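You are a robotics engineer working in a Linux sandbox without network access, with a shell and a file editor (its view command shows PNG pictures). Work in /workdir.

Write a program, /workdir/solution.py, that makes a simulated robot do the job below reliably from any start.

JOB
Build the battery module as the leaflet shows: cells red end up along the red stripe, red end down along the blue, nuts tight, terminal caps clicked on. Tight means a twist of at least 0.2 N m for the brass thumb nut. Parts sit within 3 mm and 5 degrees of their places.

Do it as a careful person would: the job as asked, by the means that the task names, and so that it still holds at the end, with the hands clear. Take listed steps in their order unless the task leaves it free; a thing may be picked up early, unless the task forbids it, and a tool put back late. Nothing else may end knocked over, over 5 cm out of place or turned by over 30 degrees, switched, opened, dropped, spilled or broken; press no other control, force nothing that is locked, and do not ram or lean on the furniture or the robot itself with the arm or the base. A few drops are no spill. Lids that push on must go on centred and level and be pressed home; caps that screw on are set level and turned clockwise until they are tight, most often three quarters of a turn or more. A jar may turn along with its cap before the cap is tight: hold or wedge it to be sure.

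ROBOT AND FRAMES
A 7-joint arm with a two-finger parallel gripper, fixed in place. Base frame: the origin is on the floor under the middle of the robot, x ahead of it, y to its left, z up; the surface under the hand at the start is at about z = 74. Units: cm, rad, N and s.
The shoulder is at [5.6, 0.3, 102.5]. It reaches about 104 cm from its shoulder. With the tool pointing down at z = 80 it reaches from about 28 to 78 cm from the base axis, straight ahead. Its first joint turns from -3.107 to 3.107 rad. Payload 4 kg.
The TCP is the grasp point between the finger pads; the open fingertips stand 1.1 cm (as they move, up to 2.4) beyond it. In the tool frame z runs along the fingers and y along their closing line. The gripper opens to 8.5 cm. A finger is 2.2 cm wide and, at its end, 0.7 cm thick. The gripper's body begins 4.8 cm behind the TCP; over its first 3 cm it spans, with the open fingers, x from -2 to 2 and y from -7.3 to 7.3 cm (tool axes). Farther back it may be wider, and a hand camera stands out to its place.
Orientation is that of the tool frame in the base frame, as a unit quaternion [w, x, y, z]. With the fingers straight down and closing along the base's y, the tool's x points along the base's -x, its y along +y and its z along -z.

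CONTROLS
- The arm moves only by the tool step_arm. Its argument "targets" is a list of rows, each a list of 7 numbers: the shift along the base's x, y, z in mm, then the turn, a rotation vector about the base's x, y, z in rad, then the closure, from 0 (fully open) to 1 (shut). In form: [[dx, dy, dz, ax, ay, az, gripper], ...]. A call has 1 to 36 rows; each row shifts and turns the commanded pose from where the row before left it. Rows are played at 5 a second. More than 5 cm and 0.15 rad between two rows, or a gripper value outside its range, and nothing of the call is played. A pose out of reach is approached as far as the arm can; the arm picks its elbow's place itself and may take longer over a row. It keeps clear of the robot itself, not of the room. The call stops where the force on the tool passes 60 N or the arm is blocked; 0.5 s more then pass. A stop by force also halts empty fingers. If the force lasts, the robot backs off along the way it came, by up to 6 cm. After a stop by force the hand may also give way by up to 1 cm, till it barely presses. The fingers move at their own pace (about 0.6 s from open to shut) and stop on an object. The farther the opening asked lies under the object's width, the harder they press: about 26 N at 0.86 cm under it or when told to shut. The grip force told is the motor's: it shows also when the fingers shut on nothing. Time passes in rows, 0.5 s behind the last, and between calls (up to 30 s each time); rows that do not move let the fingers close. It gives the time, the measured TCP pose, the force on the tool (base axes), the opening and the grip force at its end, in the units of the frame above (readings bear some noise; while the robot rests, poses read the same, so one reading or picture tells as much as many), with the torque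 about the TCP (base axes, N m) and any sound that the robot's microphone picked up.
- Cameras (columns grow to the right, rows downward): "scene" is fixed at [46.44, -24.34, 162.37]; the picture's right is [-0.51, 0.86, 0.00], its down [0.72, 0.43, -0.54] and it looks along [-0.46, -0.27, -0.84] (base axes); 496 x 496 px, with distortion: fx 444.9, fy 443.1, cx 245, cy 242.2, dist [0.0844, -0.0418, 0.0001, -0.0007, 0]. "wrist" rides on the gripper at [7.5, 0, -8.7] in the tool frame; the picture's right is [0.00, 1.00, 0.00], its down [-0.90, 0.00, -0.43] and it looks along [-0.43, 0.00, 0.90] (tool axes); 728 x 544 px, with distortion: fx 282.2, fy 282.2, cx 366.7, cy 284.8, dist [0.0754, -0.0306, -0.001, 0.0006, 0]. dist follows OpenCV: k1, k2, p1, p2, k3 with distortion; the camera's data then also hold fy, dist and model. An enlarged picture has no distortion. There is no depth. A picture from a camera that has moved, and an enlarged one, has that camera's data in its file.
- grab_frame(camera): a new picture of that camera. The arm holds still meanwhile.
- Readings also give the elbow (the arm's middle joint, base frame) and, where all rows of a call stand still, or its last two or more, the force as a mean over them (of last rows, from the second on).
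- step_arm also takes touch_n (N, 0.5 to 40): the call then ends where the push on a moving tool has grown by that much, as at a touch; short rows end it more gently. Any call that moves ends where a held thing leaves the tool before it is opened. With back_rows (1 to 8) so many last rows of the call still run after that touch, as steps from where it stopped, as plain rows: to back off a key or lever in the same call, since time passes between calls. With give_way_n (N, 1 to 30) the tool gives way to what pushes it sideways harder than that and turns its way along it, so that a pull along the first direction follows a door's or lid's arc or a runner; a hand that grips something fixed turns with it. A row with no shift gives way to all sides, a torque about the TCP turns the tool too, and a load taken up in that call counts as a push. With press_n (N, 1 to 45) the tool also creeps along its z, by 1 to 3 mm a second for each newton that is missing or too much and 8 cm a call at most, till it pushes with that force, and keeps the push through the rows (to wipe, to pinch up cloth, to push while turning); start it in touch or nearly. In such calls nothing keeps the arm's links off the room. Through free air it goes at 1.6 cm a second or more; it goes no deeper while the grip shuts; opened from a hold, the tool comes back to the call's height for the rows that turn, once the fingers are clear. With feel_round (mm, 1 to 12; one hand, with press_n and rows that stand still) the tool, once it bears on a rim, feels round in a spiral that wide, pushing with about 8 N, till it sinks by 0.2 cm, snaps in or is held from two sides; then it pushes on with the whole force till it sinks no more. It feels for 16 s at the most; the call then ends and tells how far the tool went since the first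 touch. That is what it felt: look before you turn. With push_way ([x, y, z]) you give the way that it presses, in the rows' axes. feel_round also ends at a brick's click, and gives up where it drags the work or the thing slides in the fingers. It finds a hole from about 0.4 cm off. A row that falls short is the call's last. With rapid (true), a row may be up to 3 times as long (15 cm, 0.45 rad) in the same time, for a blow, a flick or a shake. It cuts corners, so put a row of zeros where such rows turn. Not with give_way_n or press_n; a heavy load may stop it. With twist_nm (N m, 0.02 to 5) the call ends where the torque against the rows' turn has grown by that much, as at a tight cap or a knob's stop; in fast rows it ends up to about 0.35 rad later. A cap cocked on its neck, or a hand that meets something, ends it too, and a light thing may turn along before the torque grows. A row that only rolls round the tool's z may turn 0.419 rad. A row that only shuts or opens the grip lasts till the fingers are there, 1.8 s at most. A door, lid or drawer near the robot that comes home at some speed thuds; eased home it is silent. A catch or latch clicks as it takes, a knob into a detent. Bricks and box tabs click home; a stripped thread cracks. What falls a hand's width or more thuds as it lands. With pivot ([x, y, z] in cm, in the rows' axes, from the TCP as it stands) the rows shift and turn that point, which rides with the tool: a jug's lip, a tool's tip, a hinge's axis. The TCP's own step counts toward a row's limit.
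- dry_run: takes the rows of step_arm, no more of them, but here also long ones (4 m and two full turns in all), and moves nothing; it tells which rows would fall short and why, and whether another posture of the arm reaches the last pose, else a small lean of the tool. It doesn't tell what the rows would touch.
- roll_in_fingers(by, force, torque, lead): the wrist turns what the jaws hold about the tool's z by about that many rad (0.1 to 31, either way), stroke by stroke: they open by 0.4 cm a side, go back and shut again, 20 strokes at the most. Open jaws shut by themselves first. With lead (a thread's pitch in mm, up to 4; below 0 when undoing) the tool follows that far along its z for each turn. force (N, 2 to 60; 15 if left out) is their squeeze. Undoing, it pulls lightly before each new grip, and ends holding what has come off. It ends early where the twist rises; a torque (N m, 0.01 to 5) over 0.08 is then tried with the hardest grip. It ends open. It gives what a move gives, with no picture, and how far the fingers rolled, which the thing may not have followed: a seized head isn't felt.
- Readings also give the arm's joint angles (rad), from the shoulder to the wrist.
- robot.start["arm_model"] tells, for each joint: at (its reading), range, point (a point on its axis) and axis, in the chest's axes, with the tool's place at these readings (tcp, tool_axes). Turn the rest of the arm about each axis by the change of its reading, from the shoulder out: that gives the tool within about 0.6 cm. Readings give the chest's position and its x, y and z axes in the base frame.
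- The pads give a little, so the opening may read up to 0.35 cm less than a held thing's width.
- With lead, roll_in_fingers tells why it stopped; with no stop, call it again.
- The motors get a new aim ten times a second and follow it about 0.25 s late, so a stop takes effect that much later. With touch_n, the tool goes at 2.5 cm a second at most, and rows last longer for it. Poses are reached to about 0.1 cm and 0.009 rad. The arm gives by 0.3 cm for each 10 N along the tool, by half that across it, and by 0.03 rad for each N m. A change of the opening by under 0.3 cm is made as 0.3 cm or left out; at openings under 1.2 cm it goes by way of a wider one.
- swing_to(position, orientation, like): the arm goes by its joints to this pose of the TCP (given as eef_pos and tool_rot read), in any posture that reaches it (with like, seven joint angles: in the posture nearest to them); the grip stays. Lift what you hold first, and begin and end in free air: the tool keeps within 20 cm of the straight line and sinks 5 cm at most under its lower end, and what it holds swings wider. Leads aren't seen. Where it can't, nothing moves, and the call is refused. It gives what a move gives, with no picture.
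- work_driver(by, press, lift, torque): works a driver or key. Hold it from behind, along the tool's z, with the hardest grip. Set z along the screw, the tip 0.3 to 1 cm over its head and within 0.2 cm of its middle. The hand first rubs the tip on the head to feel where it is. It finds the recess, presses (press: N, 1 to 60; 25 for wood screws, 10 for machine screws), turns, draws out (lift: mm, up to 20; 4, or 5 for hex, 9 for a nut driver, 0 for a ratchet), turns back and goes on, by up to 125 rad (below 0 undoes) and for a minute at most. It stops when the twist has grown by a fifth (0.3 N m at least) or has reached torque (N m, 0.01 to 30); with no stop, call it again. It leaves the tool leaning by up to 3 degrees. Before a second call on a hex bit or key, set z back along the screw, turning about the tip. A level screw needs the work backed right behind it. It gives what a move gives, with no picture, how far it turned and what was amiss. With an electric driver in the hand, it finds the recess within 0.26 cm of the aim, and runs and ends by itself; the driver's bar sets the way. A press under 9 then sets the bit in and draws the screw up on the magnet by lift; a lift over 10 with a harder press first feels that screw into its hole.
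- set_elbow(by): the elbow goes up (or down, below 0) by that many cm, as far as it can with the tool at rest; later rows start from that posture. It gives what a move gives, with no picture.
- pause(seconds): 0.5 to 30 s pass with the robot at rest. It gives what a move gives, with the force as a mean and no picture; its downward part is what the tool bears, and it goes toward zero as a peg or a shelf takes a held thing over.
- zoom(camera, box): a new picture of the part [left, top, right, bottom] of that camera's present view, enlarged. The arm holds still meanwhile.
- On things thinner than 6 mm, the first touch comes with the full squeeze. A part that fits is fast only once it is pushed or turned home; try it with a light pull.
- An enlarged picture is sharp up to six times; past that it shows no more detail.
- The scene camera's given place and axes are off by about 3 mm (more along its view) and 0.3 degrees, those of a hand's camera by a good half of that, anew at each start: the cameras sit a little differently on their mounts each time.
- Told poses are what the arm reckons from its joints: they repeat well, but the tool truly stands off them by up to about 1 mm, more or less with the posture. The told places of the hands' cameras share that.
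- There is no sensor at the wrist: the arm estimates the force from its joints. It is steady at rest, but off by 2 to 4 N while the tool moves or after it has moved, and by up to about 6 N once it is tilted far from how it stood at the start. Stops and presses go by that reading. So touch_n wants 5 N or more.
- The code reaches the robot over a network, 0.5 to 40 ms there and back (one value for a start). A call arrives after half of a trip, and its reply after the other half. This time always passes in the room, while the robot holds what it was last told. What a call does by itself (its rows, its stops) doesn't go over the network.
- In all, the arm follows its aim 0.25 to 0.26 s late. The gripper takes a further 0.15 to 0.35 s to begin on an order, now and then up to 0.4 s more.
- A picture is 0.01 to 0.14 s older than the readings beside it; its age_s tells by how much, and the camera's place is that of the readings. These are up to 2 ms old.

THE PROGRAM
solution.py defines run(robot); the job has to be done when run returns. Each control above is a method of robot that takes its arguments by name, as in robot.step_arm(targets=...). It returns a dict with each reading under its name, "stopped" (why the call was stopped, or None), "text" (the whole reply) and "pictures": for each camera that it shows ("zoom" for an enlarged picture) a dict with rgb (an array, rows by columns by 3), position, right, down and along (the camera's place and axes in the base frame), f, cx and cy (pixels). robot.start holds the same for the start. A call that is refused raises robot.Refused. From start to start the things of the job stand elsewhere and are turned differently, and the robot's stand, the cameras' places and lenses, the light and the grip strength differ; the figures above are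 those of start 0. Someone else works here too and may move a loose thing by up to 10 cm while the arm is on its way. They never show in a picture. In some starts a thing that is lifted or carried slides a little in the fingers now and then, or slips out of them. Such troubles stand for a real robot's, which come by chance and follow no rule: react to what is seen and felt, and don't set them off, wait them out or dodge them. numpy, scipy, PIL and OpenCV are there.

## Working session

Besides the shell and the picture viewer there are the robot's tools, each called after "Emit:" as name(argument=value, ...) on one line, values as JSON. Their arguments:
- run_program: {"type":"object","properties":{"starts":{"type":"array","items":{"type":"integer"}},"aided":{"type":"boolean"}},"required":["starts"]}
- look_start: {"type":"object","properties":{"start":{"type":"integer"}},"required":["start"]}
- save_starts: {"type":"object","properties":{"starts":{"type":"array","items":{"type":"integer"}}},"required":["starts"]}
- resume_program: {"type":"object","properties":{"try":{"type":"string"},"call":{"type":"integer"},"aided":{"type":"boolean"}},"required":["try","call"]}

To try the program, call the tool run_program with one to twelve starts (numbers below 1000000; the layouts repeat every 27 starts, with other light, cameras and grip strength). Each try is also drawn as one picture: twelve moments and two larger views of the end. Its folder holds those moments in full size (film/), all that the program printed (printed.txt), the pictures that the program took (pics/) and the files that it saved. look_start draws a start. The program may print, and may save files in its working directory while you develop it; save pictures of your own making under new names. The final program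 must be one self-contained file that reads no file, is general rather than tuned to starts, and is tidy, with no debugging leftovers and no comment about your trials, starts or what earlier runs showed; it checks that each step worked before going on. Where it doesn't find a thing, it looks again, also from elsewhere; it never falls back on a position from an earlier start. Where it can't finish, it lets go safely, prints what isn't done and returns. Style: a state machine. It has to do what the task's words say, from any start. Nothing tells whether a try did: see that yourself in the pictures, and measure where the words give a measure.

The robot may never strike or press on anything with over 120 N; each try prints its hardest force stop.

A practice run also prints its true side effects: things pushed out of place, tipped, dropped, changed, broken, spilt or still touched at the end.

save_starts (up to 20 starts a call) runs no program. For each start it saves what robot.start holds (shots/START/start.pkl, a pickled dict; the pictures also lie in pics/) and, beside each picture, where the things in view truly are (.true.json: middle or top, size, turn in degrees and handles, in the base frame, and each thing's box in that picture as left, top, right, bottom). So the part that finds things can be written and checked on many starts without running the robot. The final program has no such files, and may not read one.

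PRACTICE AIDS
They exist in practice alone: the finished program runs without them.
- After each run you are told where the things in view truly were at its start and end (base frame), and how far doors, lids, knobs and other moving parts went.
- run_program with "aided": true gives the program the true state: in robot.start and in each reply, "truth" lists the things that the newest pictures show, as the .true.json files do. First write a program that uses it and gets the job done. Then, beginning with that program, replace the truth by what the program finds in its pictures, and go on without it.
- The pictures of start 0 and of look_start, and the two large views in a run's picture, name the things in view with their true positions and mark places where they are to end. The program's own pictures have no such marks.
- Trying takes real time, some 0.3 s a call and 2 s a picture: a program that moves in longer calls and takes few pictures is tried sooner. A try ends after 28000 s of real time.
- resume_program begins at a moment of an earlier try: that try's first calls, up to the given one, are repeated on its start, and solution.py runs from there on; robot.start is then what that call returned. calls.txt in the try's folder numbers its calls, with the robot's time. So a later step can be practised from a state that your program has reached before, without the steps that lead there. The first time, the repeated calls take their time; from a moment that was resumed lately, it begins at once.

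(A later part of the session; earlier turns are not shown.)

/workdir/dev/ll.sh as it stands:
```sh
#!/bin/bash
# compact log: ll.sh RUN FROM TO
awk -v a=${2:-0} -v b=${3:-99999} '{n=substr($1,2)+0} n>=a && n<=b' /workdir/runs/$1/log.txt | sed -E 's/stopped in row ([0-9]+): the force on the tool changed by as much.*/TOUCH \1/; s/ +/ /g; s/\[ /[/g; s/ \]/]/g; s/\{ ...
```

```bash
cd /workdir && cat src/70_job*
```

```text
# ---------------------------------------------------------------- the leaflet's steps

@dataclass(frozen=True)
class Step:
    label: str
    name: str
    place: tuple            # of the middle of the part's underside, in the base's frame
    entry: float            # how far above its seat the part first meets the module
    yaw: float = 0.0
    red_up: bool = True
    copper: bool = False
    tightens: bool = False  # the nut is on its post already
    onward: float = 0.0     # the way along the base's x in which the row of cells grows

    def seats(self, thing):
        """The poses, in the base's frame, in which the part is rightly seated."""
        span = thing.kind.span
        yaws = YAWS if not span else [self.yaw] if self.name == 'bar' else [0, np.pi]
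        return [at(*self.place, yaw) @ (UPRIGHT if self.red_up else RED_END_DOWN) for yaw in yaws]

    def preference(self, tool):
        """Extra cost of a tool pose in the base's frame."""
        if self.name == 'nut':
            return np.inf if tool[2, 2] > -0.9995 else 0.5 * (1 - tool[0, 0] * np.sign(self.place[0]))
        if self.name in ('frame', 'bar'):
            return 0.6 * abs(tool[0, 0])
        return 3.0 * abs(tool[0, 1]) + 0.8 * (1 - self.onward * tool[0, 0]) if self.name == 'cell' else 0.0


def leaflet_steps(base):
    """The steps in the leaflet's order.

    Both nuts are run down before either is tightened: a lone tight nut would tip the clamp plate.
    """
    outward = np.sign(base[:2, 0] @ (base[:2, 3] - SHOULDER[:2])) or 1
    row = list(enumerate((x * outward for x in (-3.9, -1.3, 1.3, 3.9)), 1))
    return [Step('cooling plate', 'cooler', (0, 0, 3.6), 0.9),
            *(Step(f'cell {n} on the blue side', 'cell', (x, 1.8, 1.5), 2.1, red_up=False, onward=outward)
              for n, x in row),
            *(Step(f'cell {n} on the red side', 'cell', (x, -1.8, 1.5), 2.1, onward=outward) for n, x in row),
            Step('upper frame', 'frame', (0, 0, 7.0), 3.0),
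            Step('copper bus bar', 'bar', (0, 1.8, 8.0), 0.2, yaw=np.pi, copper=True),
            Step('nickel bus bar', 'bar', (0, -1.8, 8.0), 0.2),
            Step('clamp plate', 'clamp', (0, 0, 8.3), 2.3),
            Step('first nut', 'nut', (POST_X, 0, 9.1), 0.9),
            Step('second nut', 'nut', (-POST_X, 0, 9.1), 0.9),
            Step('tightening of the second nut', 'nut', (-POST_X, 0, 9.05), 0.9, tightens=True),
            Step('tightening of the first nut', 'nut', (POST_X, 0, 9.05), 0.9, tightens=True),
            Step('red cap', 'red cap', (2.6, -1.8, 9.55), 1.0),
            Step('black cap', 'black cap', (-2.6, 1.8, 9.55), 1.0)]


# ---------------------------------------------------------------- the state machine

COPPER_WARMTH = 0.35
NUT_TWISTS = (0.32, 0.32, 0.32, 0.28, 0.28, 0.25, 0.25, 0.25)       # N m; a weak grip slips at the higher ones
RUN_DOWN = 27.0             # turn that takes a nut from the start of its thread to just above the plate
PATIENCE = 200              # states that one step may take; a setback counts as ten


class Job:
    """Each state is a method that returns the next state."""

    def __init__(self, robot):
        self.robot = robot
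        self.arm = Arm(robot)
        self.eye = Eye(robot, self.arm)
        self.world = World()
        self.planner = Planner(self.world, self.arm)
        scene = View(robot.start['pictures']['scene'])
        self.world.ground.update(scene, Solids())
        self.bearing = bearing_of(scene.on_plane(scene.centre[None], TABLE)[0])
        self.reset()

    def reset(self):
        self.steps = leaflet_steps(np.eye(4))
        self.ready = False          # the base stands well and the camera is calibrated
        self.plan = None
        self.in_hand = None         # pose of the held part in the tool's frame
        self.site = None            # pose of the module as seen from where the hand is
        self.fumbles = 0            # tries in a row at taking a part
        self.misses = 0             # tries at seating the held part
        self.lookouts = iter(())    # poses from which a stray part is yet to be sought
        self.patience = PATIENCE

    def run(self):
        state = self.survey
        while state:
            self.patience -= 1
            try:
                state = state() if self.patience > 0 else self.give_up()
            except Exception as setback:
                print(f'Setback in {state.__name__}: {setback}')
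                self.patience -= 10
                self.planner.shunned.append(self.arm.pose)
                state = self.recover

    @property
    def step(self):
        return self.steps[0]

    @property
    def base(self):
        if not self.world.one('base'):
            raise Setback('the base is not where it was')
        return self.world.one('base')

    # ---- moving and looking

    def carry_along(self):
        if self.world.held:
            self.world.held.pose = self.arm.pose @ self.in_hand

    def load(self):
        """Points on the held part, in the tool's frame."""
        return carry(self.in_hand, self.world.held.kind.shape.skin) if self.world.held else np.zeros((0, 3))

    def travel(self, goal):
        opening = max(self.arm.opening, FULL_OPENING * (1 - self.arm.closure))
        self.arm.follow(self.planner.way(self.arm.aim, goal, opening, self.load()))
        self.carry_along()

    def rise(self, height=SAFE_HEIGHT):
        """Goes straight up until the fingers and their load are at this height above the table."""
        arm = self.arm
        lowest = carry(arm.aim, np.vstack([*finger_solids(arm.opening).hulls(), self.load()]))[:, 2].min()
        if lowest < TABLE + height:
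            arm.follow([within_reach(T) for T in line(arm.aim, shifted(arm.aim, UP * (TABLE + height - lowest)))])
        self.carry_along()

    def withdraw(self, height=SAFE_HEIGHT):
        """Takes the empty hand up, opens it and looks down."""
        self.rise(height)
        if self.arm.wound:
            self.arm.unwind()
        self.arm.grip(FULL_OPENING)
        return self.look()

    def look(self):
        view = self.eye.wide()
        self.world.update(view)
        return view

    def look_from(self, tool):
        self.arm.ask_opening(FULL_OPENING)
        self.travel(tool)
        return self.look()

    def above(self, tool):
        """The pose over a tool pose in which the open hand is clear of everything."""
        above = within_reach(shifted(tool, UP * max(5.0, TABLE + 10.8 - tool[2, 3])))
        while hand_room(above, FULL_OPENING, self.world.solids()) < 0.7 and above[2, 3] < TABLE + 25:
            above = within_reach(shifted(above, UP))
        return above

    def look_from_above(self, tool):
        """Takes a picture from above a tool pose, unless the hand is there already. Tells whether it did."""
        above = self.above(tool)
        if distance(above[:3, 3], self.arm.pose[:3, 3]) < 2.5 and lean_between(above, self.arm.pose) < 0.4:
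            return False
        self.look_from(above)
        return True

    def overviews(self):
        """Poses from which the table is seen, the likeliest first."""
        for reach, tilt, height, turns in ((44, 0.45, 34, (-0.33, 0.33)), (32, 0.2, 30, (0.3, -0.3)),
                                           (58, 0.4, 28, (-0.4, 0, 0.4)), (44, 0.4, 34, (0.8, -0.8, -1.3, 1.3))):
            for bearing in np.clip(self.bearing + np.array(turns), -3.0, 3.0):
                tool = pose(polar(reach, bearing, TABLE + height), pointing_down(bearing, tilt))
                if self.planner.overhang(tool) < 5:
                    yield tool

    def search(self, found):
        """Looks from one place after another until found() holds."""
        for tool in self.overviews():
            if found():
                break
            self.look_from(tool)
        return found()

    def locate_module(self, view):
        """Measures the module from where the hand is, since the arm's reckoning is a little off in each posture.

        Tells whether the picture, as far as it shows the module, agrees with the result.
        """
        base = self.base
        for slack in (0.08, 0.25):
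            sigma = np.array([slack, slack, 0.04, 0.001, 0.001, slack / 16])
            fit = fit_edges(view, self.world.shape_of(base), base.pose, sigma, self.world.surroundings(base))
            if fit.support > 0.45:
                self.site = fit.pose
                return True
        self.site = base.pose
        return fit.share < 0.1

    # ---- getting ready

    def survey(self):
        """Looks over the table from two places, since the fingers hide some of it, and from more if need be."""
        self.arm.grip(FULL_OPENING)
        self.arm.swing(wrap(self.bearing - 0.33))
        for count, tool in enumerate(itertools.islice(self.overviews(), 4)):
            if count < 2 or any(map(self.world.missing, KINDS)):
                self.look_from(tool)
        if not self.search(lambda: self.world.one('base')):
            raise Setback('the base was not found')
        self.bearing = bearing_of(self.base.middle)
        return self.choose

    def move_base(self):
        """Slides the base to where the hand can stand upright over all of it. Parts in its way are moved first."""
        base, arm = self.base, self.arm
        site = self.planner.new_site(base)
        if site is None:
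            self.look_from(self.planner.vantage(base.skin[::20], but=[base]))
            raise Setback('there is no free place for the base')
        grip, goal, self.planner.track, blockers = site
        if blockers:
            self.plan = next(filter(None, map(self.plan_for, blockers)), None)
            if self.plan is None:
                raise Setback('the way of the base cannot be cleared')
            return self.approach
        if self.look_from_above(grip.tool):
            return self.choose
        self.reach_down(grip.tool, grip.opening, 1.5)
        self.squeeze(grip)
        try:
            arm.play([T @ inverse(grip.in_hand) for T in line(base.pose, goal, 0.8)])
            reached = arm.pose @ grip.in_hand
            base.pose, base.sharpness = at(*reached[:2, 3], TABLE, yaw_of(reached)), 0.0
        finally:
            arm.grip(grip.opening)
        self.withdraw()
        return self.choose

    def calibrate(self):
        """Finds how the camera truly sits, from three views of the base."""
        base, views = self.base, []
        for turned in (-1.3, 0.0, 1.3):
            yaw = bearing_of(base.middle) + turned
            self.travel(within_reach(pose(base.pose[:3, 3] + UP * 15.5, pointing_down(yaw))))
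            if self.world.confirm(self.eye.wide(), base) is False:
                raise Setback('the base is not where it was')
            views.append(self.eye.close_up(np.vstack(base.solids.hulls())))
        for _ in range(2):
            fits = [fit_edges(view, base.kind.shape, base.pose, np.array([0.25, 0.25, 0.15, 0.004, 0.004, 0.02]),
                              self.world.surroundings(base)) for view in views]
            if min(fit.support for fit in fits) < 0.5:
                raise Setback('the base was not seen well')
            correction, T = calibrate(views, fits)
            base.pose = at(*T[:2, 3], TABLE, yaw_of(T))
        self.eye.correction = correction
        for thing in self.world.things:
            thing.sharpness = 0.0
        self.steps, self.ready, self.planner.track = leaflet_steps(base.pose), True, Solids()
        return self.choose

    # ---- parts that have gone astray

    def lose(self, name, *hints):
        """Begins a search for a part that may lie anywhere and in any attitude, likeliest near the hints."""
        self.world.lose(name, hints)
        self.lookouts = self.hiding_places(hints)

    def doubt(self, thing):
        """Has a part examined, and sought elsewhere if it is not there."""
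        thing.sure = False
        self.lose(thing.name, thing.pose)

    def hiding_places(self, hints):
        """Poses that look at the hints, over the whole table, and then in between the larger things."""
        for hint in hints[:1] * 2:
            yield self.planner.vantage(circle(*hint[:2, 3], TABLE + 1, 6.0, 12))
        yield from itertools.islice(self.overviews(), 2)
        shelters = [thing for name in ('base', 'tray', 'rack') for thing in self.world.all(name)]
        for thing in sorted(shelters, key=lambda thing: distance(thing.middle, (hints or [self.arm.pose])[0][:3, 3])):
            for _ in range(4):
                yield self.planner.vantage(thing.skin[::20], but=self.world.things)

    def examine(self):
        """Looks closely at a part whose attitude is in doubt."""
        doubted = self.world.unsure()[0]
        self.look_from(self.planner.vantage(doubted.skin[::len(doubted.skin) // 40], but=[doubted]))
        for thing in self.world.unsure():
            if distance(thing.middle, doubted.middle) < 3:
                self.world.pinpoint(self.eye.close_up(np.vstack(thing.solids.hulls(1.0))), thing)
        return self.choose

    # ---- choosing a part and a grip

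    def suitable(self):
        """The loose parts that could serve the present step."""
        things = self.world.all(self.step.name)
        if self.step.copper:
            coppery = [bar for bar in things if any(warmth > COPPER_WARMTH for warmth in bar.warmths)]
            return sorted(coppery, key=lambda bar: np.median(bar.warmths))[-1:]
        return things

    def turning(self, thing):
        """By how many quarter turns a part is off the attitude that the step needs; -1 for one that is askew."""
        return -1 if thing.askew else 1 - round(thing.pose[2, 2]) * (1 if self.step.red_up else -1)

    def plan_for(self, thing):
        """What to do next with this part: mount it, turn it, bring it nearer or take it out of the way."""
        planner, step, base = self.planner, self.step, self.base

        def mounting():
            plan = planner.mount(thing, step, base)
            return plan.cost if plan else np.inf

        if not self.ready or thing not in self.suitable():
            standing = not thing.askew and abs(thing.pose[2, 2]) > 0.9
            return (standing and planner.relocate(thing, upright_grips(thing))) or planner.righting(thing, True)
        if self.turning(thing) == 0:
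            plan = planner.mount(thing, step, base) or planner.relocate(thing, upright_grips(thing), mounting)
            if plan or thing.kind.span:
                return plan
        return planner.righting(thing, step.red_up, mounting)

    def best_plan(self):
        """The easiest plan for a part that is askew, else for one of those that need least turning."""
        things = sorted(self.suitable(), key=lambda thing: -self.world.solids(but=[thing]).gap(thing.middle + UP, 8.0))
        for turning in (-1, 0, 1, 2):
            plans = (self.plan_for(thing) for thing in things if self.turning(thing) == turning)
            plans = list(itertools.islice(filter(None, plans), 1 if turning else 3))
< truncated lines 328-449 >
...            return self.take
            self.doubt(planned)
            return self.choose
        alike = self.world.all(planned.name)
        thing = min(alike, key=lambda thing: distance(thing.middle, planned.middle), default=None)
        if thing is None or distance(thing.middle, planned.middle) > 3 or not thing.sure:
            return self.choose
        self.plan = self.plan_for(thing)
        return self.approach if self.plan else self.choose

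    def lift(self, thing, grip):
        """Lifts the gripped part. One that is askew may be caught under something, and is lifted by touch."""
        arm = self.arm
        off_centre = carry(inverse(arm.pose) @ thing.pose, grip.centre) - carry(grip.in_hand, grip.centre)
        self.in_hand, self.misses = shifted(grip.in_hand, off_centre * (1, 0, 1)), 0
        self.world.drop([thing])
        self.world.held = thing
        if not thing.askew:
            arm.go(shifted(arm.aim, UP * grip.lift), pace=1.5)
        elif arm.feel(shifted(arm.aim, grip.way * grip.lift), 14):
            self.world.things.append(self.let_go(grip.opening - grip.width))
            raise Setback('the part is caught')

    def take(self):
        thing, grip, arm = self.plan.thing, self.plan.grip, self.arm
        self.fumbles += 1
        try:
            self.reach_down(grip.tool, grip.opening, min(grip.lift + 1.0, 4.5), grip.way)
            self.centre_on(thing, grip)
            self.squeeze(grip)
            self.lift(thing, grip)
        except Setback:
            if not self.world.held:
                self.doubt(thing)
            arm.play(line(arm.aim, shifted(arm.aim, grip.way * 4.5)))
            raise
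        self.fumbles = 0
        return self.bring if self.plan.mounts else self.set_down

    def measure_held(self, view):
        """Measures how the part sits in the fingers: as before, slid or turned. Tells whether it was seen."""
        held, tool, grip = self.world.held, self.arm.pose, self.plan.grip
        self.carry_along()
        ahead = unit(np.cross(tool[:3, 1], -UP))
        axes = np.column_stack([ahead, tool[:3, 1], np.cross(ahead, tool[:3, 1])])
        pivot, blockers = carry(held.pose, grip.centre), self.world.solids(but=[held])
        spin = float(HOLDS[held.name].is_round and held.kind.span > 0)
        lean = 0.02 if held.kind.radius > 2 or held.name == 'cell' else 0.002

        def fitted(slide, pitch, *sigma):
            start = shifted(nudged(held.pose, (0, 0, 0, 0, pitch, 0), pivot, axes)[0], slide)
            return fit_edges(view, held.kind.shape, start, np.array(sigma), blockers, pivot=pivot + slide, axes=axes)

        fit = fitted(0, 0, 0.012, 0.04, 0.3, lean / 2, lean, 0.004 + 0.03 * spin)
        slides = [(0, 0), (0.9 * axes[:, 2], 0), (-0.9 * tool[:3, :3] @ grip.tool[2, :3], 0)]
        for slide, pitch in slides + [(0, pitch) for pitch in (0.3, -0.3, 0.6, -0.6, 0.9, -0.9)]:
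            loose = fitted(slide, pitch, 0.3, 0.05, 0.4, 2 * lean, 0.12, 0.004 + 0.1 * spin)
            fit = loose if loose.support > max(0.42, fit.support) + (0.08 if lean > 0.01 else 0.15) else fit
            if fit.support > 0.55:
                break
        if fit.support < 0.4:
            return False
        held.pose, self.in_hand = fit.pose, inverse(tool) @ fit.pose
        return True

    def let_go(self, play):
        self.arm.grip(self.plan.grip.width + play)
        held, self.world.held = self.world.held, None
        return held

    def set_down(self):
        """Puts the held part down on the table, by touch."""
        goal, arm, held = self.plan.goal, self.arm, self.world.held
        self.travel(within_reach(shifted(goal, UP * 4.5) @ inverse(self.in_hand)))
        view = self.eye.wide()
        seen = self.measure_held(view)
        self.world.update(view)
        others, tool = self.world.solids(but=[held]), goal @ inverse(self.in_hand)
        if others.gap(carry(goal, held.kind.shape.skin)).min() < 0.5:
            raise Setback('the free place is taken')
        if not np.isfinite(strain(tool, STRETCH + 0.5)) or hand_room(shifted(tool, UP / 2), arm.opening, others) < 0:
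            raise Setback('the part has turned in the fingers')
        if not arm.feel(shifted(tool, UP * 0.9), 9):
            arm.feel(shifted(tool, -UP * 0.2), 6, pace=0.2)
        as_planned = seen and arm.pose[2, 3] < tool[2, 3] + 0.5 and not held.askew and not self.misses
        self.world.things.append(self.let_go(1.0))
        held.pose, held.sharpness = shifted(goal, UP * (TABLE - carry(goal, held.kind.shape.skin)[:, 2].min())), 0.0
        held.askew = all(abs(rest[2, 2] - goal[2, 2]) > 0.02 for rest in held.kind.rests)
        held.sure = as_planned and not held.askew
        if not held.sure:
            self.lose(held.name, held.pose)
        self.withdraw(8.5)
        return self.choose

    # ---- mounting it

    def over_seat(self, rise=0.0, aside=0.0):
        """The tool pose that holds the part so far above and beside its seat."""
        return self.site @ at(y=aside, z=rise) @ self.plan.goal @ inverse(self.in_hand)

    def height_left(self):
        return self.arm.pose[2, 3] - self.over_seat()[2, 3]

    def check_grip(self, view):
        """Makes sure that the part can still be seated as it sits in the fingers."""
        if not self.measure_held(view):
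            raise Setback('the part was not seen in the fingers')
        tool, held = self.over_seat(), self.world.held
        room = hand_room(tool, self.plan.grip.width + 0.5, self.world.solids(but=[held]))
        askew = held.name == 'nut' and (np.hypot(*self.in_hand[:2, 3]) > 0.16 or tool[2, 2] > -0.9994)
        if askew or room < -0.05 or not np.isfinite(strain(tool, STRETCH + 0.7)):
            raise Setback('the part has shifted in the fingers')

    def bring(self):
        """Carries the part over the module and looks at both."""
        self.site = self.base.pose
        self.travel(within_reach(self.over_seat(max(SAFE_HEIGHT - 0.7 - self.step.place[2], self.step.entry + 1.2))))
        view = self.eye.wide()
        self.check_grip(view)
        self.world.update(view)
        moved = distance(self.site[:3, 3], self.base.pose[:3, 3]) > 1.0
        self.site = self.base.pose
        return self.bring if moved else self.align

    def align(self):
        """Brings the part to just above its seat, by pictures that show both."""
        step, arm, held = self.step, self.arm, self.world.held
        rise = step.entry + 0.55
        aside = 0.2 * np.sign(step.place[1]) if step.name == 'cell' else 0.0
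        arm.go(within_reach(self.over_seat(max(rise, self.height_left()), aside)), 0.07)
        if arm.feel(self.over_seat(rise, aside), 9):
            raise Setback('the part met something above its seat')
        for _ in range(4):
            self.carry_along()
            target = carry(self.site, circle(*step.place[:2], step.place[2] + step.entry, 3.0, 8))
            view = self.eye.close_up(np.vstack(held.solids.hulls(0.6) + [target]))
            self.check_grip(view)
            if not self.locate_module(view):
                raise Setback('the module is not where it was')
            corners = carry(self.in_hand, np.vstack(held.kind.shape.solids.hulls()))
            miss = carry(self.over_seat(rise, aside), corners) - carry(arm.pose, corners)
            if np.linalg.norm(miss[:, :2], axis=1).max() < 0.15:
                arm.go(self.over_seat(rise), 0.04)
                return self.screw if step.name == 'nut' else self.click_on if 'cap' in step.name else self.insert
            arm.go(self.over_seat(rise, aside), 0.05)
        raise Setback('the part could not be lined up')

    def insert(self):
        """Lowers the part into its seat, feeling round for it after a miss."""
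        force = 10 + 3 * self.misses
        self.arm.feel(self.over_seat(-0.03 * force), force, pace=0.2)
        if self.misses and self.height_left() > self.step.entry - 0.4:
            self.arm.feel_round(10)
        return self.release if self.height_left() < 0.25 else self.try_again

    def click_on(self):
        """Presses a cap onto its stud. It is on if it has snapped, or if it holds against a light pull."""
        arm, force = self.arm, 24 + 4 * self.misses
        arm.feel(self.over_seat(-0.055 * force), force, pace=0.2)
        snapped = arm.snapped
        arm.play([arm.pose] * 2)
        return self.release if snapped or arm.snapped or arm.resists_pull() else self.try_again

    def try_again(self):
        self.misses += 1
        self.arm.go(self.over_seat(self.step.entry + 0.55))
        if self.misses > 2:
            raise Setback('the part does not go in')
        return self.align

    def screw(self):
        """Sets the nut on its post and runs it down to just above the clamp plate."""
        arm, turned = self.arm, 0.0
        arm.feel(self.over_seat(0.35), 6, pace=0.1)
        if self.height_left() > 0.82 and not arm.resists_pull():
            raise Setback('the nut does not go onto its post')
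        self.world.held, nut = None, self.world.held
        while turned < RUN_DOWN - 1:
            turned += arm.roll(RUN_DOWN - turned, force=15)
            if 'shut on nothing' in arm.text:
                self.lose(nut.name, self.site @ self.plan.goal)
                raise Setback('the nut has not taken the thread')
            if arm.reading['stopped']:
                break
        self.world.held = nut
        return self.release

    def release(self):
        part = self.let_go(1.2 if self.step.name == 'nut' else 0.55)
        part.pose = self.plan.goal
        self.world.mounted.append(part)
        return self.verify

    def mounted_part(self):
        """The part that sits at the present step's place, or None."""
        return next((part for part in self.world.mounted
                     if part.name == self.step.name and distance(part.pose[:2, 3], self.step.place[:2]) < 1), None)

    def tighten(self):
        """Turns a nut that is on its post until the twist has shown twice that it is tight."""
        arm, nut = self.arm, self.mounted_part()

        def tool(site):
            tools = [grip.tool for grip in upright_grips(Thing('nut', site @ nut.pose), tilts=(0,))]
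            return min(tools, key=lambda T: self.planner.effort(T, 0) + self.step.preference(inverse(site) @ T))

        self.look_from_above(tool(self.base.pose))
        self.reach_down(shifted(tool(self.base.pose), UP * 1.8), 3.8)
        if not self.locate_module(self.eye.wide()):
            raise Setback('the module is not where it was')
        self.reach_down(shifted(tool(self.site), UP * 0.1), 3.8)
        stops = 0
        for twist in NUT_TWISTS:
            arm.roll(3 if stops else 15, force=30, torque=twist)
            stops += arm.twist_reached(twist) >= min(NUT_TWISTS)
            if stops == 2:
                nut.pose = at(*self.step.place)
                return self.verify
            if 'shut on nothing' in arm.text:
                break
        self.check_seated(nut)
        raise Setback('the nut did not come tight')

    def in_place(self, view, part, least_support):
        """Whether a picture shows a mounted part on its seat. A nut that is not yet tight may stand a little higher."""
        self.locate_module(view)
        seat, sigma = self.site @ part.pose, np.array([0.03, 0.03, 0.25, 0.01, 0.01, 0.005])
        self.world.mounted.remove(part)
        fit = fit_edges(view, part.kind.shape, seat, sigma, self.world.solids())
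        self.world.mounted.append(part)
        proud, loose_nut = fit.pose[2, 3] - seat[2, 3], part.name == 'nut' and not self.step.tightens
        if fit.support < least_support or not -0.35 < proud < (0.6 if loose_nut else 0.35):
            return False
        part.pose = shifted(part.pose, UP * max(proud - 0.15, 0) * loose_nut)
        return True

    def second_look(self, part):
        """An enlarged picture of a mounted part, from a new side."""
        edges = carry(self.base.pose @ part.pose, part.kind.shape.edges[::4, :3])
        self.travel(self.planner.vantage(edges))
        return self.eye.close_up(np.vstack([edges - 2.0, edges + 2.0]))

    def check_seated(self, part):
        """Checks in a picture, and in doubt in two more, that a mounted part sits in its place."""
        if not (self.in_place(self.withdraw(SAFE_HEIGHT + 1.5), part, 0.4)
                or any(self.in_place(self.second_look(part), part, 0.5) for _ in range(2))):
            self.world.mounted.remove(part)
            self.lose(part.name, self.site @ part.pose)
            if self.step.tightens:
                self.steps.insert(0, replace(self.step, label='nut', tightens=False))
            raise Setback(f'the {self.step.label} is not in its place')

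    def verify(self):
        self.check_seated(self.mounted_part())
        self.steps.pop(0)
        self.patience, self.planner.shunned, self.planner.visited = PATIENCE, [], []
        return self.choose

    # ---- troubles and the end

    def holds_part(self):
        """Whether the part is still in the fingers. If it is not, the search for it begins."""
        held, plan = self.world.held, self.plan
        if held and (self.arm.opening < plan.grip.width - 0.5 or 'left the tool' in self.arm.text):
            self.carry_along()
            self.world.held = None
            fallen = shifted(held.pose, UP * (TABLE - held.skin[:, 2].min()))
            self.lose(held.name, fallen, *([self.base.pose @ plan.goal] if plan.mounts else []))
        return self.world.held is not None

    def recover(self):
        """Gets the hand clear and looks anew. A part that is still held is set aside, to be taken afresh."""
        holding = self.holds_part()
        if self.arm.wound and abs(self.arm.reading['joint angles'][2]) > 1.2:
            self.rise(20)
            self.arm.swing(self.bearing)
        if not holding:
            self.withdraw()
            return self.choose if self.world.things else self.survey
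        self.rise()
        grip = replace(self.plan.grip, in_hand=self.in_hand)
        plan = self.planner.setting_aside(self.world.held, grip, self.step.red_up)
        if plan is None:
            raise Setback('there is no place to set the part aside')
        self.plan = plan
        return self.set_down

    def give_up(self):
        """Lets go safely and tells what is left."""
        try:
            if self.holds_part():
                self.recover()()
            self.rise(20)
        except (Setback, self.robot.Refused):
            self.arm.play(line(self.arm.aim, shifted(self.arm.aim, -UP * 15), 0.5), touch_n=6)
            self.arm.grip(self.arm.opening + 1.0)
            self.arm.play([shifted(self.arm.aim, UP * 12)])
        print('Not done: ' + ', '.join(step.label for step in self.steps))

    def finish(self):
        self.rise(20)
        print('The module is built.')


def run(robot):
    Job(robot).run()
```

```bash
cd /workdir && sed -n 325,452p src/70_job.py
```

```text
        for turning in (-1, 0, 1, 2):
            plans = (self.plan_for(thing) for thing in things if self.turning(thing) == turning)
            plans = list(itertools.islice(filter(None, plans), 1 if turning else 3))
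            if plans:
                return min(plans, key=lambda plan: plan.cost)
        return None

    def choose(self):
        world = self.world
        if not self.steps:
            return self.finish
        if not self.search(lambda: world.one('base')):
            raise Setback('the base was not found')
        if self.mounted_part():
            return self.tighten if self.step.tightens else self.verify
        if world.unsure():
            return self.examine
        lookout = next(self.lookouts, None) if any(map(world.missing, world.astray)) else None
        if lookout is not None:
            self.look_from(lookout)
            return self.choose
        if not self.ready:
            return self.calibrate if self.planner.site_ok(self.base.pose) else self.move_base
        if not self.search(self.suitable):
            self.lose(self.step.name)
            raise Setback(f'the part for the {self.step.label} was not found')
        return self.choose if world.unsure() else self.choose_grip

    def choose_grip(self):
        self.plan = self.best_plan()
        if self.plan and not (self.plan.thing.askew and self.fumbles >= 3):
            return self.approach
        self.fumbles = 0
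        return self.rake if self.step.name == 'clamp' and not self.world.one('clamp').askew else self.make_room

    def make_room(self):
        """Plans to take away the nearest part that may be in the way. Else the wanted one counts as askew."""
        wanted = self.suitable()
        gaps = {other: min(other.solids.gap(thing.skin).min() for thing in wanted)
                for other in self.world.things if other.name in HANDLES and other not in wanted}
        blockers = [other for other in sorted(gaps, key=gaps.get) if gaps[other] < 3.5 or other.askew]
        self.plan = next(filter(None, map(self.plan_for, blockers)), None)
        if self.plan or any(thing.askew for thing in wanted):
            return self.approach if self.plan else self.drag
        min(wanted, key=self.turning).askew = True
        return self.choose_grip

    def drag(self):
        """Drags a part that cannot be gripped where it lies toward free room."""
        thing, arm = max(self.suitable(), key=lambda thing: thing.askew), self.arm
        dragging = self.planner.dragging(thing)
        if dragging is None:
            thing.sure = False
            raise Setback(f'no grip was found for the {self.step.label}')
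        tool, way = dragging
        back = -tool[:3, 2]
        self.travel(self.above(shifted(tool, 4.5 * (back - UP))))
        self.world.drop([thing])
        self.lose(thing.name, shifted(thing.pose, way), thing.pose)
        try:
            self.reach_down(shifted(tool, UP * 0.4), 0.0, way=back)
            arm.feel(shifted(tool, -UP * 0.5), 6, pace=0.2)
            pressed = shifted(arm.aim, -UP * 0.15)
            arm.play(line(pressed, shifted(pressed, way), 0.5))
        finally:
            arm.play(line(arm.aim, shifted(arm.aim, back * 4.5)))
        self.withdraw()
        return self.choose

    def rake(self):
        """Draws the clamp plate along its rest until it is within reach."""
        plate, arm = self.world.one('clamp'), self.arm
        raking = self.planner.raking(plate)
        if raking is None:
            return self.make_room
        hook, end = raking
        if self.look_from_above(hook):
            return self.choose
        self.reach_down(hook, RAKE_OPENING)
        arm.feel(end, 15)
        way = (arm.pose[:3, 3] - hook[:3, 3]) * (1, 1, 0)
        plate.pose, plate.sharpness = shifted(plate.pose, way - RAKE_GAP * unit(way)), 0.0
        arm.go(shifted(arm.aim, -RAKE_GAP * unit(way)))
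        self.withdraw(8.5)
        return self.choose

    # ---- taking a part

    def reach_down(self, tool, opening, clear=4.5, way=UP):
        """Lowers the open fingers to a pose, the last stretch by touch."""
        arm = self.arm
        arm.ask_opening(opening)
        entry = shifted(tool, way * min(clear, arm.aim[2, 3] - tool[2, 3]))
        above = within_reach(shifted(entry, UP * (arm.aim[2, 3] - entry[2, 3])))
        arm.follow([above] * 2 + line(above, entry))
        if arm.feel(tool, 9) and (arm.pose[:3, 3] - tool[:3, 3]) @ way > 0.25:
            raise Setback('the fingers met something on the way down')

    def centre_on(self, thing, grip):
        """Makes sure that the part is between the open fingers, and evens them out."""
        arm, before = self.arm, thing.pose
        fit = self.world.measure(self.eye.wide(), thing, 0.25, self.world.solids(but=[thing]), either_way=False)
        if fit.share < 0.25:
            return
        if fit.support < 0.4:
            raise Setback('the part is not between the fingers')
        thing.pose = fit.pose
        centred = shifted(grip.tool, (carry(thing.pose, grip.centre) - carry(before, grip.centre)) * (1, 1, 0))
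        if distance(arm.pose[:3, 3], centred[:3, 3]) > (0.05 if thing.name == 'nut' else 0.1):
            arm.go(centred, 0.05)

    def squeeze(self, grip):
        arm = self.arm
        arm.grip(grip.width - 1.0)
        if not grip.width - 0.45 < arm.opening < grip.width + 0.2:
            opening = arm.opening
            arm.grip(grip.opening)
            raise Setback(f'the fingers closed to {opening} cm, not on the part')

    def approach(self):
        """Looks at the part from where the hand is to come down, and plans anew until that place holds good."""
        planned, grip = self.plan.thing, self.plan.grip
        if not self.look_from_above(shifted(grip.tool, 4.5 * (grip.way - UP))):
            if planned.name == 'cell' or planned.merit > GOOD_MERIT:
                return self.take
            self.doubt(planned)
            return self.choose
        alike = self.world.all(planned.name)
```

```bash
cd /workdir && W=220 dev/ll.sh 040_start464 15 80
```

```text
[15 29s] fit 15 base sup 0.91 sh 0.97 d [-0.153 0.016 -0.] r [-0. 0. -0.001] at [66.539 -9.803 74.]
[16 29s] fit 10 base sup 0.84 sh 1.00 d [0.193 -0.129 0.03] r [0.002 0.001 0.002] at [66.731 -9.933 74.03]
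[16 29s] fit 13 base sup 0.84 sh 1.00 d [0.128 -0.022 -0.009] r [0. 0.003 0.002] at [66.667 -9.826 73.991]
[16 29s] fit 16 base sup 0.88 sh 0.97 d [-0.004 -0.051 -0.025] r [-0.001 0.003 0.001] at [66.534 -9.854 73.975]
[16 29s] fit 10 base sup 0.84 sh 1.00 d [0.001 0.001 0.03] r [0. 0.002 0.] at [66.625 -9.921 74.03]
[16 29s] fit 13 base sup 0.84 sh 1.00 d [0.003 -0.003 -0.009] r [-0. 0.002 0.] at [66.626 -9.925 73.991]
[16 29s] fit 16 base sup 0.88 sh 0.98 d [-0.005 0.002 -0.021] r [0. 0.002 -0.001] at [66.619 -9.919 73.979]
[16 29s] STATE choose cooling plate
[16 29s] STATE choose_grip cooling plate
[16 29s] STATE approach cooling plate
[17 29s] 12r [4.068 32.255 -4.715] p [70.73, 22.46, 84.84] F [0.5, -0.3, 0.0] w 8.52 j37 -0.4 1.6 
[18 33s] update 18 1.5s
[18 33s] STATE approach cooling plate
[18 33s] STATE take cooling plate
[18 33s] plan cooler mounts cost 1.07 w 1.6 open 3.0 z [-0. -0. -1.] way [0. 0. 1.] c [0. 0. 1.6]
[19 33s] 4r [-0.027 -0.118 -3.279] p [70.74, 22.32, 81.51] F [-0.8, 0.3, 0.8] w 2.97 j37 -0.4 1.6 
[20 37s] 9r [-0.009 0. -4.484] T9 p [70.74, 22.32, 77.0] F [0.3, 0.4, 2.2] w 2.97 j37 -0.4 1.5 
[21 39s] fit 21 cooler sup 0.77 sh 1.00 d [0.006 -0.005 0.] r [0. 0. -0.] at [70.728 22.315 74.]
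[22 39s] 2r [0. 0. 0.] p [70.7, 22.31, 77.1] F [0.3, -0.3, 1.4] w 1.65 j37 -0.4 1.6 
[23 40s] 3r [0. 0. 3.5] p [70.75, 22.3, 80.62] F [-2.9, 0.7, 1.7] w 1.35 j37 -0.4 1.6 
[23 42s] STATE bring cooling plate
[24 42s] 21r [-4.106 -32.23 7.319] p [70.76, 22.32, 81.08] F [-0.7, 0.9, 2.5] w 0.51 j37 -0.4 1.6 stopped in row 1: the held thing left the tool; the commanded pose is now the measured one 
[24 42s] PRINT Setback in bring: stopped in row 1: the held thing left the tool; the commanded pose is now the measured one
[24 42s] STATE recover cooling plate
[25 42s] 3r [0. 0. 6.864] p [70.77, 22.29, 87.82] F [-1.3, -0.8, 1.8] w 0.51 j37 -0.4 1.6 
[26 44s] 2r [0. 0. 0.] p [70.76, 22.29, 87.93] F [-1.3, 0.4, 2.0] w 8.52 j37 -0.4 1.6 
[27 46s] update 27 3.2s gone [] new ['cooler[74. 23.3]'] missing {} cooler[74. 23.3 75.1]A?z[-0.77 -0.64 -0.]m2.25
[27 46s] STATE choose cooling plate
[27 46s] STATE examine cooling plate
[28 46s] 14r [-0.634 -3.717 -0.36] p [70.19, 18.57, 87.68] F [-1.5, 1.6, 0.5] w 8.52 j37 -0.3 0.6 
[29 53s] update 29 2.3s cooler[74.1 23.2 75.1]A?z[-0.77 -0.64 0.01]m2.29
[30 53s] pinpoint 30 5.0s cooler ['[74.1 23.19 74.9] askew True z[-0.77 -0.64 0.02] x[-0.64 0.77 0.01] merit 2.15 sup 0.82']
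[30 53s] STATE choose cooling plate
[30 53s] STATE choose_grip cooling plate
[30 53s] STATE approach cooling plate
[31 53s] 21r [3.455 5.244 -2.801] p [73.62, 23.84, 84.85] F [-1.7, 2.4, 0.9] w 8.52 j37 -0.1 1.4 
[32 66s] update 32 2.3s cooler[74.1 23.2 74.9]Az[-0.77 -0.64 0.02]m2.19
[32 66s] STATE approach cooling plate
[32 66s] STATE take cooling plate
[32 66s] plan cooler to [63.2 29.6 79.2] side [-1. 0. 0.] cost 12.59 w 2.6 open 4.0 z [0.36 -0.45 -0.82] way [0. 0. 1.] c [0.03 -0.17 1.3]
[33 66s] 4r [-0.002 -0.009 -3.533] p [73.58, 23.84, 81.23] F [-1.9, 0.8, 1.2] w 3.96 j37 -0.1 1.4 
[34 71s] 9r [0.018 -0.009 -4.469] T9 p [73.58, 23.81, 76.79] F [-1.9, 1.8, 0.7] w 3.96 j37 -0.1 1.4 
[35 74s] fit 35 cooler sup 0.94 sh 1.00 d [-0.017 0.017 -0.08] r [-0.016 0.007 0.017] at [75.037 24.06 74.922]
[35 74s] fit 35 cooler sup 0.95 sh 1.00 d [-0.177 0.17 0.073] r [-0.002 0.002 -0.001] at [75.039 24.052 74.897]
[35 74s] fit 35 cooler sup 0.95 sh 1.00 d [-0.179 0.214 0.091] r [0.001 0. -0.001] at [75.034 24.059 74.898]
[35 74s] fit 35 cooler sup 0.94 sh 1.00 d [-0.105 0.121 0.048] r [-0.005 0.008 -0.] at [75.049 24.038 74.895]
[36 74s] 2r [0. 0. 0.] p [73.56, 23.81, 76.79] F [-2.1, 1.7, 0.4] w 2.61 j37 -0.1 1.4 
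[37 75s] 10r [0. 0. 5.] T14 p [73.59, 23.85, 79.29] F [-0.7, 0.0, 0.4] w 1.56 j37 -0.1 1.4 stopped in row 6: the held thing left the tool; the commanded pose is now the measured one 
[38 77s] 2r [0. 0. 4.5] p [73.57, 23.86, 83.77] F [-0.6, 0.5, 0.9] w 1.56 j37 -0.1 1.4 
[38 78s] PRINT Setback in take: stopped in row 6: the held thing left the tool; the commanded pose is now the measured one
[38 78s] STATE recover cooling plate
[39 78s] 2r [0. 0. 4.365] p [73.58, 23.87, 88.09] F [-0.2, 2.3, 0.1] w 1.56 j37 -0.1 1.5 
[40 78s] 2r [0. 0. 0.] p [73.6, 23.87, 88.16] F [-1.0, 1.3, 1.2] w 8.52 j37 -0.1 1.5 
[41 80s] update 41 3.6s gone [] new ['cooler[74. 23.3]'] missing {} cooler[74. 23.3 75.1]A?z[0.77 0.64 0.07]m2.23
[41 80s] STATE choose cooling plate
[41 80s] STATE examine cooling plate
[42 80s] 24r [-6.565 -8.239 -3.549] p [67.05, 15.64, 84.66] F [2.4, 1.3, 2.2] w 8.49 j37 -0.6 0.8 
[43 90s] update 43 2.5s cooler[74.1 23.2 74.8]A?z[0.77 0.64 -0.01]m2.23
[44 90s] pinpoint 44 5.5s cooler ['[74.12 23.16 74.84] askew True z[-0.77 -0.64 0.01] x[-0.64 0.77 0.] merit 2.03 sup 0.74']
[44 90s] STATE choose cooling plate
[44 90s] STATE choose_grip cooling plate
[44 90s] STATE approach cooling plate
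[45 90s] 27r [6.591 8.154 0.183] p [73.58, 23.76, 84.87] F [-0.3, 2.4, 0.3] w 8.49 j37 0.8 -1.4 
[46 104s] update 46 1.3s cooler[74.1 23.2 74.8]Az[-0.77 -0.64 0.01]m2.26
[46 104s] STATE approach cooling plate
[46 104s] STATE take cooling plate
[46 104s] plan cooler to [56.3 32.8 79.2] side [-1. 0. 0.] cost 12.28 w 2.6 open 4.0 z [0.36 -0.45 -0.82] way [0. 0. 1.] c [0.03 -0.19 1.3]
[47 104s] 4r [0.023 0.012 -3.545] p [73.62, 23.79, 81.34] F [-1.7, 0.1, -0.7] w 4.05 j37 0.7 -1.4 
[48 108s] 10r [0.003 -0.003 -4.525] T9 p [73.63, 23.8, 76.79] F [-1.2, 2.5, 0.3] w 4.05 j37 0.7 -1.4 
[49 110s] fit 49 cooler sup 0.81 sh 1.00 d [0.089 0.013 -0.041] r [-0.021 0.122 0.003] at [75.039 23.938 74.862]
[49 110s] fit 49 cooler sup 0.71 sh 1.00 d [-0.051 0.022 0.126] r [0.013 -0.009 -0.001] at [75.065 24.012 74.87]
[49 110s] fit 49 cooler sup 0.74 sh 1.00 d [0.025 0.062 0.074] r [0.009 -0.007 -0.002] at [75.07 24.008 74.91]
[49 110s] fit 49 cooler sup 0.87 sh 1.00 d [0.018 -0.008 0.024] r [-0.002 -0.011 0.] at [75.057 23.931 74.886]
[50 110s] 2r [0. 0. 0.] p [73.62, 23.82, 76.81] F [-1.6, 2.4, 1.5] w 2.61 j37 0.7 -1.4 
[51 112s] 10r [0. 0. 5.] T14 p [73.6, 23.77, 81.84] F [-0.6, 2.2, -1.1] w 2.61 j37 0.7 -1.4 
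[51 114s] STATE set_down cooling plate
[51 114s] plan cooler to [56.3 32.8 79.2] side [-1. 0. 0.] cost 12.28 w 2.6 open 4.0 z [0.36 -0.45 -0.82] way [0. 0. 1.] c [0.03 -0.19 1.3]
[52 114s] 27r [-18.992 7.338 2.698] p [69.96, 25.76, 85.65] F [1.2, 1.1, -0.9] w 1.65 j37 0.7 -1.4 stopped in row 8: the held thing left the tool; the commanded pose is now the measured one 
[52 116s] PRINT Setback in set_down: stopped in row 8: the held thing left the tool; the commanded pose is now the measured one
[52 116s] STATE recover cooling plate
[53 116s] 1r [0. 0. 2.8] p [69.98, 25.75, 88.48] F [-0.7, 0.5, -0.6] w 1.65 j37 0.7 -1.4 
[54 117s] 2r [0. 0. 0.] p [69.99, 25.73, 88.49] F [-0.7, 0.7, -0.7] w 8.52 j37 0.7 -1.4 
[55 119s] update 55 3.0s gone [] new ['cooler[69. 22.6]'] missing {} cooler[69. 22.6 74.9]A?z[0.28 0.96 -0.03]m2.14
[55 119s] STATE choose cooling plate
[55 119s] STATE examine cooling plate
[56 119s] 10r [-10.449 4.694 -7.423] p [59.53, 30.49, 81.08] F [-1.6, 0.8, -0.3] w 8.52 j37 0.9 -1.7 
[57 125s] update 57 2.7s cooler[68.8 22.6 75.1]A?z[0.27 0.92 -0.28]m2.35
[58 125s] pinpoint 58 4.5s cooler ['[68.92 22.58 74.87] askew True z[-0.28 -0.96 -0.05] x[0.96 -0.28 0.01] merit 2.11 sup 0.79']
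[58 125s] STATE choose cooling plate
[58 125s] STATE choose_grip cooling plate
[58 125s] STATE approach cooling plate
[59 125s] 12r [8.607 -7.762 3.739] p [68.14, 22.77, 84.77] F [0.6, -0.1, 1.9] w 8.52 j37 0.5 -1.0 
[60 136s] update 60 1.1s cooler[68.9 22.6 74.9]Az[-0.28 -0.96 -0.05]m2.24
[60 136s] STATE approach cooling plate
[60 136s] STATE take cooling plate
[60 136s] plan cooler to [56.3 32.8 79.2] side [1. 0. 0.] cost 12.56 w 2.6 open 4.0 z [0.56 -0.12 -0.82] way [0. 0. 1.] c [-0.02 0.19 1.3]
[61 136s] 4r [-0.004 -0.031 -3.476] p [68.15, 22.7, 81.28] F [0.2, 0.6, 0.2] w 3.96 j37 0.5 -1.0 
[62 140s] 9r [-0.009 0.004 -4.486] T9 p [68.19, 22.68, 76.77] F [1.0, 0.1, 1.3] w 3.96 j37 0.5 -1.0 
[63 142s] fit 63 cooler sup 0.84 sh 1.00 d [-0.024 -0.028 0.02] r [-0.01 0.095 0.004] at [69.322 23.844 74.915]
[63 142s] fit 63 cooler sup 0.78 sh 1.00 d [0.013 0.011 0.034] r [-0.005 0.003 -0.001] at [69.301 23.843 74.801]
[63 142s] fit 63 cooler sup 0.79 sh 1.00 d [-0.035 -0.011 0.014] r [-0.007 0.002 -0.] at [69.286 23.847 74.788]
[63 142s] fit 63 cooler sup 0.85 sh 1.00 d [-0.016 -0.007 0.024] r [0.004 -0.006 0.] at [69.305 23.844 74.839]
[64 142s] 2r [0. 0. 0.] p [68.17, 22.7, 76.79] F [0.7, 0.6, 2.0] w 2.64 j37 0.5 -1.0 
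[65 143s] 10r [0. 0. 5.] T14 p [68.16, 22.68, 81.77] F [0.0, 1.1, -1.5] w 1.56 j37 0.5 -1.0 stopped in row 10: the held thing left the tool; the commanded pose is now the measured one 
[66 146s] 2r [0. 0. 4.5] p [68.13, 22.71, 86.29] F [-0.9, 0.5, 0.0] w 1.56 j37 0.5 -1.0 
[66 147s] PRINT Setback in take: stopped in row 10: the held thing left the tool; the commanded pose is now the measured one
[66 147s] STATE recover cooling plate
[67 147s] 1r [0. 0. 1.931] p [68.14, 22.65, 88.21] F [-0.8, -0.2, 0.7] w 1.56 j37 0.5 -0.9 
[68 147s] 2r [0. 0. 0.] p [68.16, 22.64, 88.23] F [-2.4, 0.6, 0.6] w 8.52 j37 0.5 -0.9 
[69 149s] update 69 3.2s gone [] new ['cooler[68.6 23.4]'] missing {} cooler[68.6 23.4 75.]A?z[-0.32 -0.95 0.]m2.18
[69 149s] STATE choose cooling plate
[69 149s] STATE examine cooling plate
[70 149s] 30r [-2.054 -15.342 -3.986] p [66.06, 7.3, 84.19] F [3.0, -0.3, 3.1] w 8.52 j37 -1.1 1.5 
[71 160s] update 71 3.9s cooler[68.6 23.4 75.]A?z[-0.32 -0.95 0.]m2.23
[72 160s] pinpoint 72 5.3s cooler ['[68.6 23.39 74.84] askew True z[-0.31 -0.95 -0.01] x[0.95 -0.31 -0.] merit 2.23 sup 0.90']
[72 160s] STATE choose cooling plate
[72 160s] STATE choose_grip cooling plate
[72 160s] STATE approach cooling plate
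[73 160s] 30r [1.763 16.321 0.595] p [67.84, 23.7, 84.79] F [0.2, 1.1, 0.9] w 8.52 j37 -0.5 1.4 
[74 176s] update 74 1.7s cooler[68.6 23.4 74.8]Az[-0.31 -0.95 -0.01]m2.28
[74 176s] STATE approach cooling plate
[74 176s] STATE take cooling plate
[74 176s] plan cooler to [59.3 28.6 79.2] side [1. 0. 0.] cost 13.12 w 2.6 open 4.0 z [0.55 -0.18 -0.82] way [0. 0. 1.] c [-0.03 0.18 1.3]
[75 176s] 4r [0. -0.034 -3.518] p [67.86, 23.58, 81.23] F [-1.4, 2.1, 0.4] w 4.05 j37 -0.4 1.3 
[76 180s] 9r [-0.01 0.026 -4.477] T9 p [67.83, 23.64, 76.7] F [-1.8, 1.0, 0.7] w 4.05 j37 -0.4 1.2 
[77 182s] fit 77 cooler sup 0.94 sh 1.00 d [-0.049 -0.04 -0.173] r [0.001 -0.004 -0.007] at [68.827 24.62 74.874]
[77 182s] fit 77 cooler sup 0.94 sh 1.00 d [-0.257 0.015 0.057] r [0. 0.005 -0.002] at [68.84 24.614 74.862]
[77 182s] fit 77 cooler sup 0.94 sh 1.00 d [-0.081 0.027 0.03] r [0. 0.004 -0.] at [68.834 24.617 74.868]
[77 182s] fit 77 cooler sup 0.94 sh 1.00 d [-0.083 0.027 0.03] r [-0.001 0.001 -0.] at [68.832 24.617 74.866]
[78 182s] 1r [-0.17 -0.012 0.] p [67.74, 23.65, 76.7] F [0.0, 0.0, 0.1] w 4.05 j37 -0.4 1.2 
[79 183s] 1r [-0.035 -0.015 0.038] p [67.72, 23.59, 76.83] F [1.3, 1.4, 2.0] w 4.05 j37 -0.4 1.2 
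[80 184s] 2r [0. 0. 0.] p [67.71, 23.61, 76.82] F [0.3, 1.1, 2.5] w 2.61 j37 -0.4 1.2 
```

```bash
cd /workdir && W=200 dev/ll.sh 040_start464 80 100 | grep -v " fit " ; grep -n "cooler" src/*.py | head -30
```

```text
[80 184s] 2r [0. 0. 0.] p [67.71, 23.61, 76.82] F [0.3, 1.1, 2.5] w 2.61 j37 -0.4 1.2 
[81 185s] 10r [0. 0. 5.] T14 p [67.68, 23.62, 81.78] F [0.2, 1.0, -1.3] w 2.61 j37 -0.4 1.3 
[81 188s] STATE set_down cooling plate
[81 188s] plan cooler to [59.3 28.6 79.2] side [1. 0. 0.] cost 13.12 w 2.6 open 4.0 z [0.55 -0.18 -0.82] way [0. 0. 1.] c [-0.03 0.18 1.3]
[82 188s] 30r [-10.229 3.514 2.656] p [57.41, 27.13, 84.49] F [0.3, -1.0, 1.0] w 2.61 j37 -1.2 0.8 
[83 194s] update 83 1.2s
[84 194s] 8r [-0.05 0.001 -3.619] T9 p [57.43, 27.06, 80.84] F [0.1, -1.0, 1.2] w 2.61 j37 -1.1 0.8 
[85 198s] 6r [0. 0. -1.1] T6 p [57.41, 27.09, 80.04] F [1.3, 0.1, 4.3] w 2.61 j37 -1.1 0.9 TOUCH 6
[86 200s] 2r [0. 0. 0.] p [57.41, 27.09, 80.04] F [1.2, 0.1, 4.0] w 3.63 j37 -1.1 0.9 
[87 201s] 2r [0. 0. 4.726] p [57.33, 27.09, 84.76] F [1.6, 0.5, 0.8] w 3.63 j37 -1.2 0.8 
[88 202s] 2r [0. 0. 0.] p [57.36, 27.09, 84.79] F [2.2, 0.1, 1.9] w 8.52 j37 -1.2 0.8 
[89 204s] update 89 2.9s cooler[57.9 29.8 79.2]A?z[-0.95 0.31 0.01]m2.28
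[89 204s] STATE choose cooling plate
[89 204s] STATE examine cooling plate
[90 204s] 36r [-9.787 8.835 2.295] p [47.57, 35.93, 87.21] F [-0.4, 2.7, 1.2] w 8.52 j37 1.0 -1.6 
[91 215s] 2r [-0.209 0.147 -1.941] p [47.37, 36.03, 85.26] F [-1.3, 1.6, 0.9] w 8.52 j37 1.0 -1.6 
[92 216s] update 92 4.2s cooler[57.8 29.2 79.2]A?z[-0.96 0.27 0.]m2.28
[93 216s] pinpoint 93 4.2s cooler ['[57.83 29.18 79.2] askew True z[-0.96 0.27 0.] x[-0. 0. -1.] merit 2.05 sup 0.72']
[93 216s] STATE choose cooling plate
[93 216s] STATE choose_grip cooling plate
[93 216s] STATE approach cooling plate
[94 216s] 36r [8.596 -6.164 3.994] p [56.0, 29.94, 89.17] F [0.6, 1.5, 1.6] w 8.52 j37 0.3 1.0 
[95 233s] 2r [0.315 -0.278 0.154] p [56.26, 29.67, 89.36] F [-1.6, 3.0, -1.0] w 8.52 j37 0.3 1.1 
[96 234s] update 96 1.7s cooler[57.8 29.2 79.2]Az[-0.96 0.27 0.]m2.19
[96 234s] STATE approach cooling plate
[96 234s] STATE take cooling plate
[96 234s] plan cooler to [55. 36. 74.] side [-0. -0. -1.] cost 10.10 w 1.6 open 3.0 z [0.68 -0.19 -0.71] way [0. 0. 1.] c [-3.92 0. 1.7]
[97 234s] 3r [0.011 -0.031 -0.512] p [56.31, 29.58, 88.83] F [-1.3, 0.2, 1.0] w 3.03 j37 0.3 1.1 
[98 237s] 9r [-0.014 0.014 -4.497] T9 p [56.31, 29.58, 84.37] F [-0.6, 1.3, 0.4] w 3.03 j37 0.3 1.0 
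[100 240s] 1r [-0.107 0.064 0.] p [56.17, 29.75, 84.38] F [-0.7, 0.1, 0.6] w 3.03 j37 0.3 1.0 
src/20_shapes.py:167:def cooler_shape():
src/20_shapes.py:345:    'cooler': Kind(cooler_shape(), 1, ('metal', (2.6,)), (UPRIGHT,), np.pi, 5.3),
src/20_shapes.py:355:    'cooler': ('metal or blue', 'metal', 'blue', 'bar'),
src/40_world.py:10:SEARCH_ORDER = (['leaflet'], ['base'], ['frame', 'clamp'], ['tray'], ['cell'], ['cooler', 'bar'], ['nut'],
src/40_world.py:418:        if best.name == 'cooler':       # it is the same either way up
src/60_plan.py:17:    'cooler': Hold((0, 0, 1.6), 0.6, 1.6, False),
src/60_plan.py:51:    'cooler': (Handle((-4.8, 0, 0.1), (4.8, 0, 2.5), 1.6, (0, 1, 0)),
src/60_plan.py:114:    if name == 'cooler':
src/70_job.py:39:    return [Step('cooling plate', 'cooler', (0, 0, 3.6), 0.9),
```

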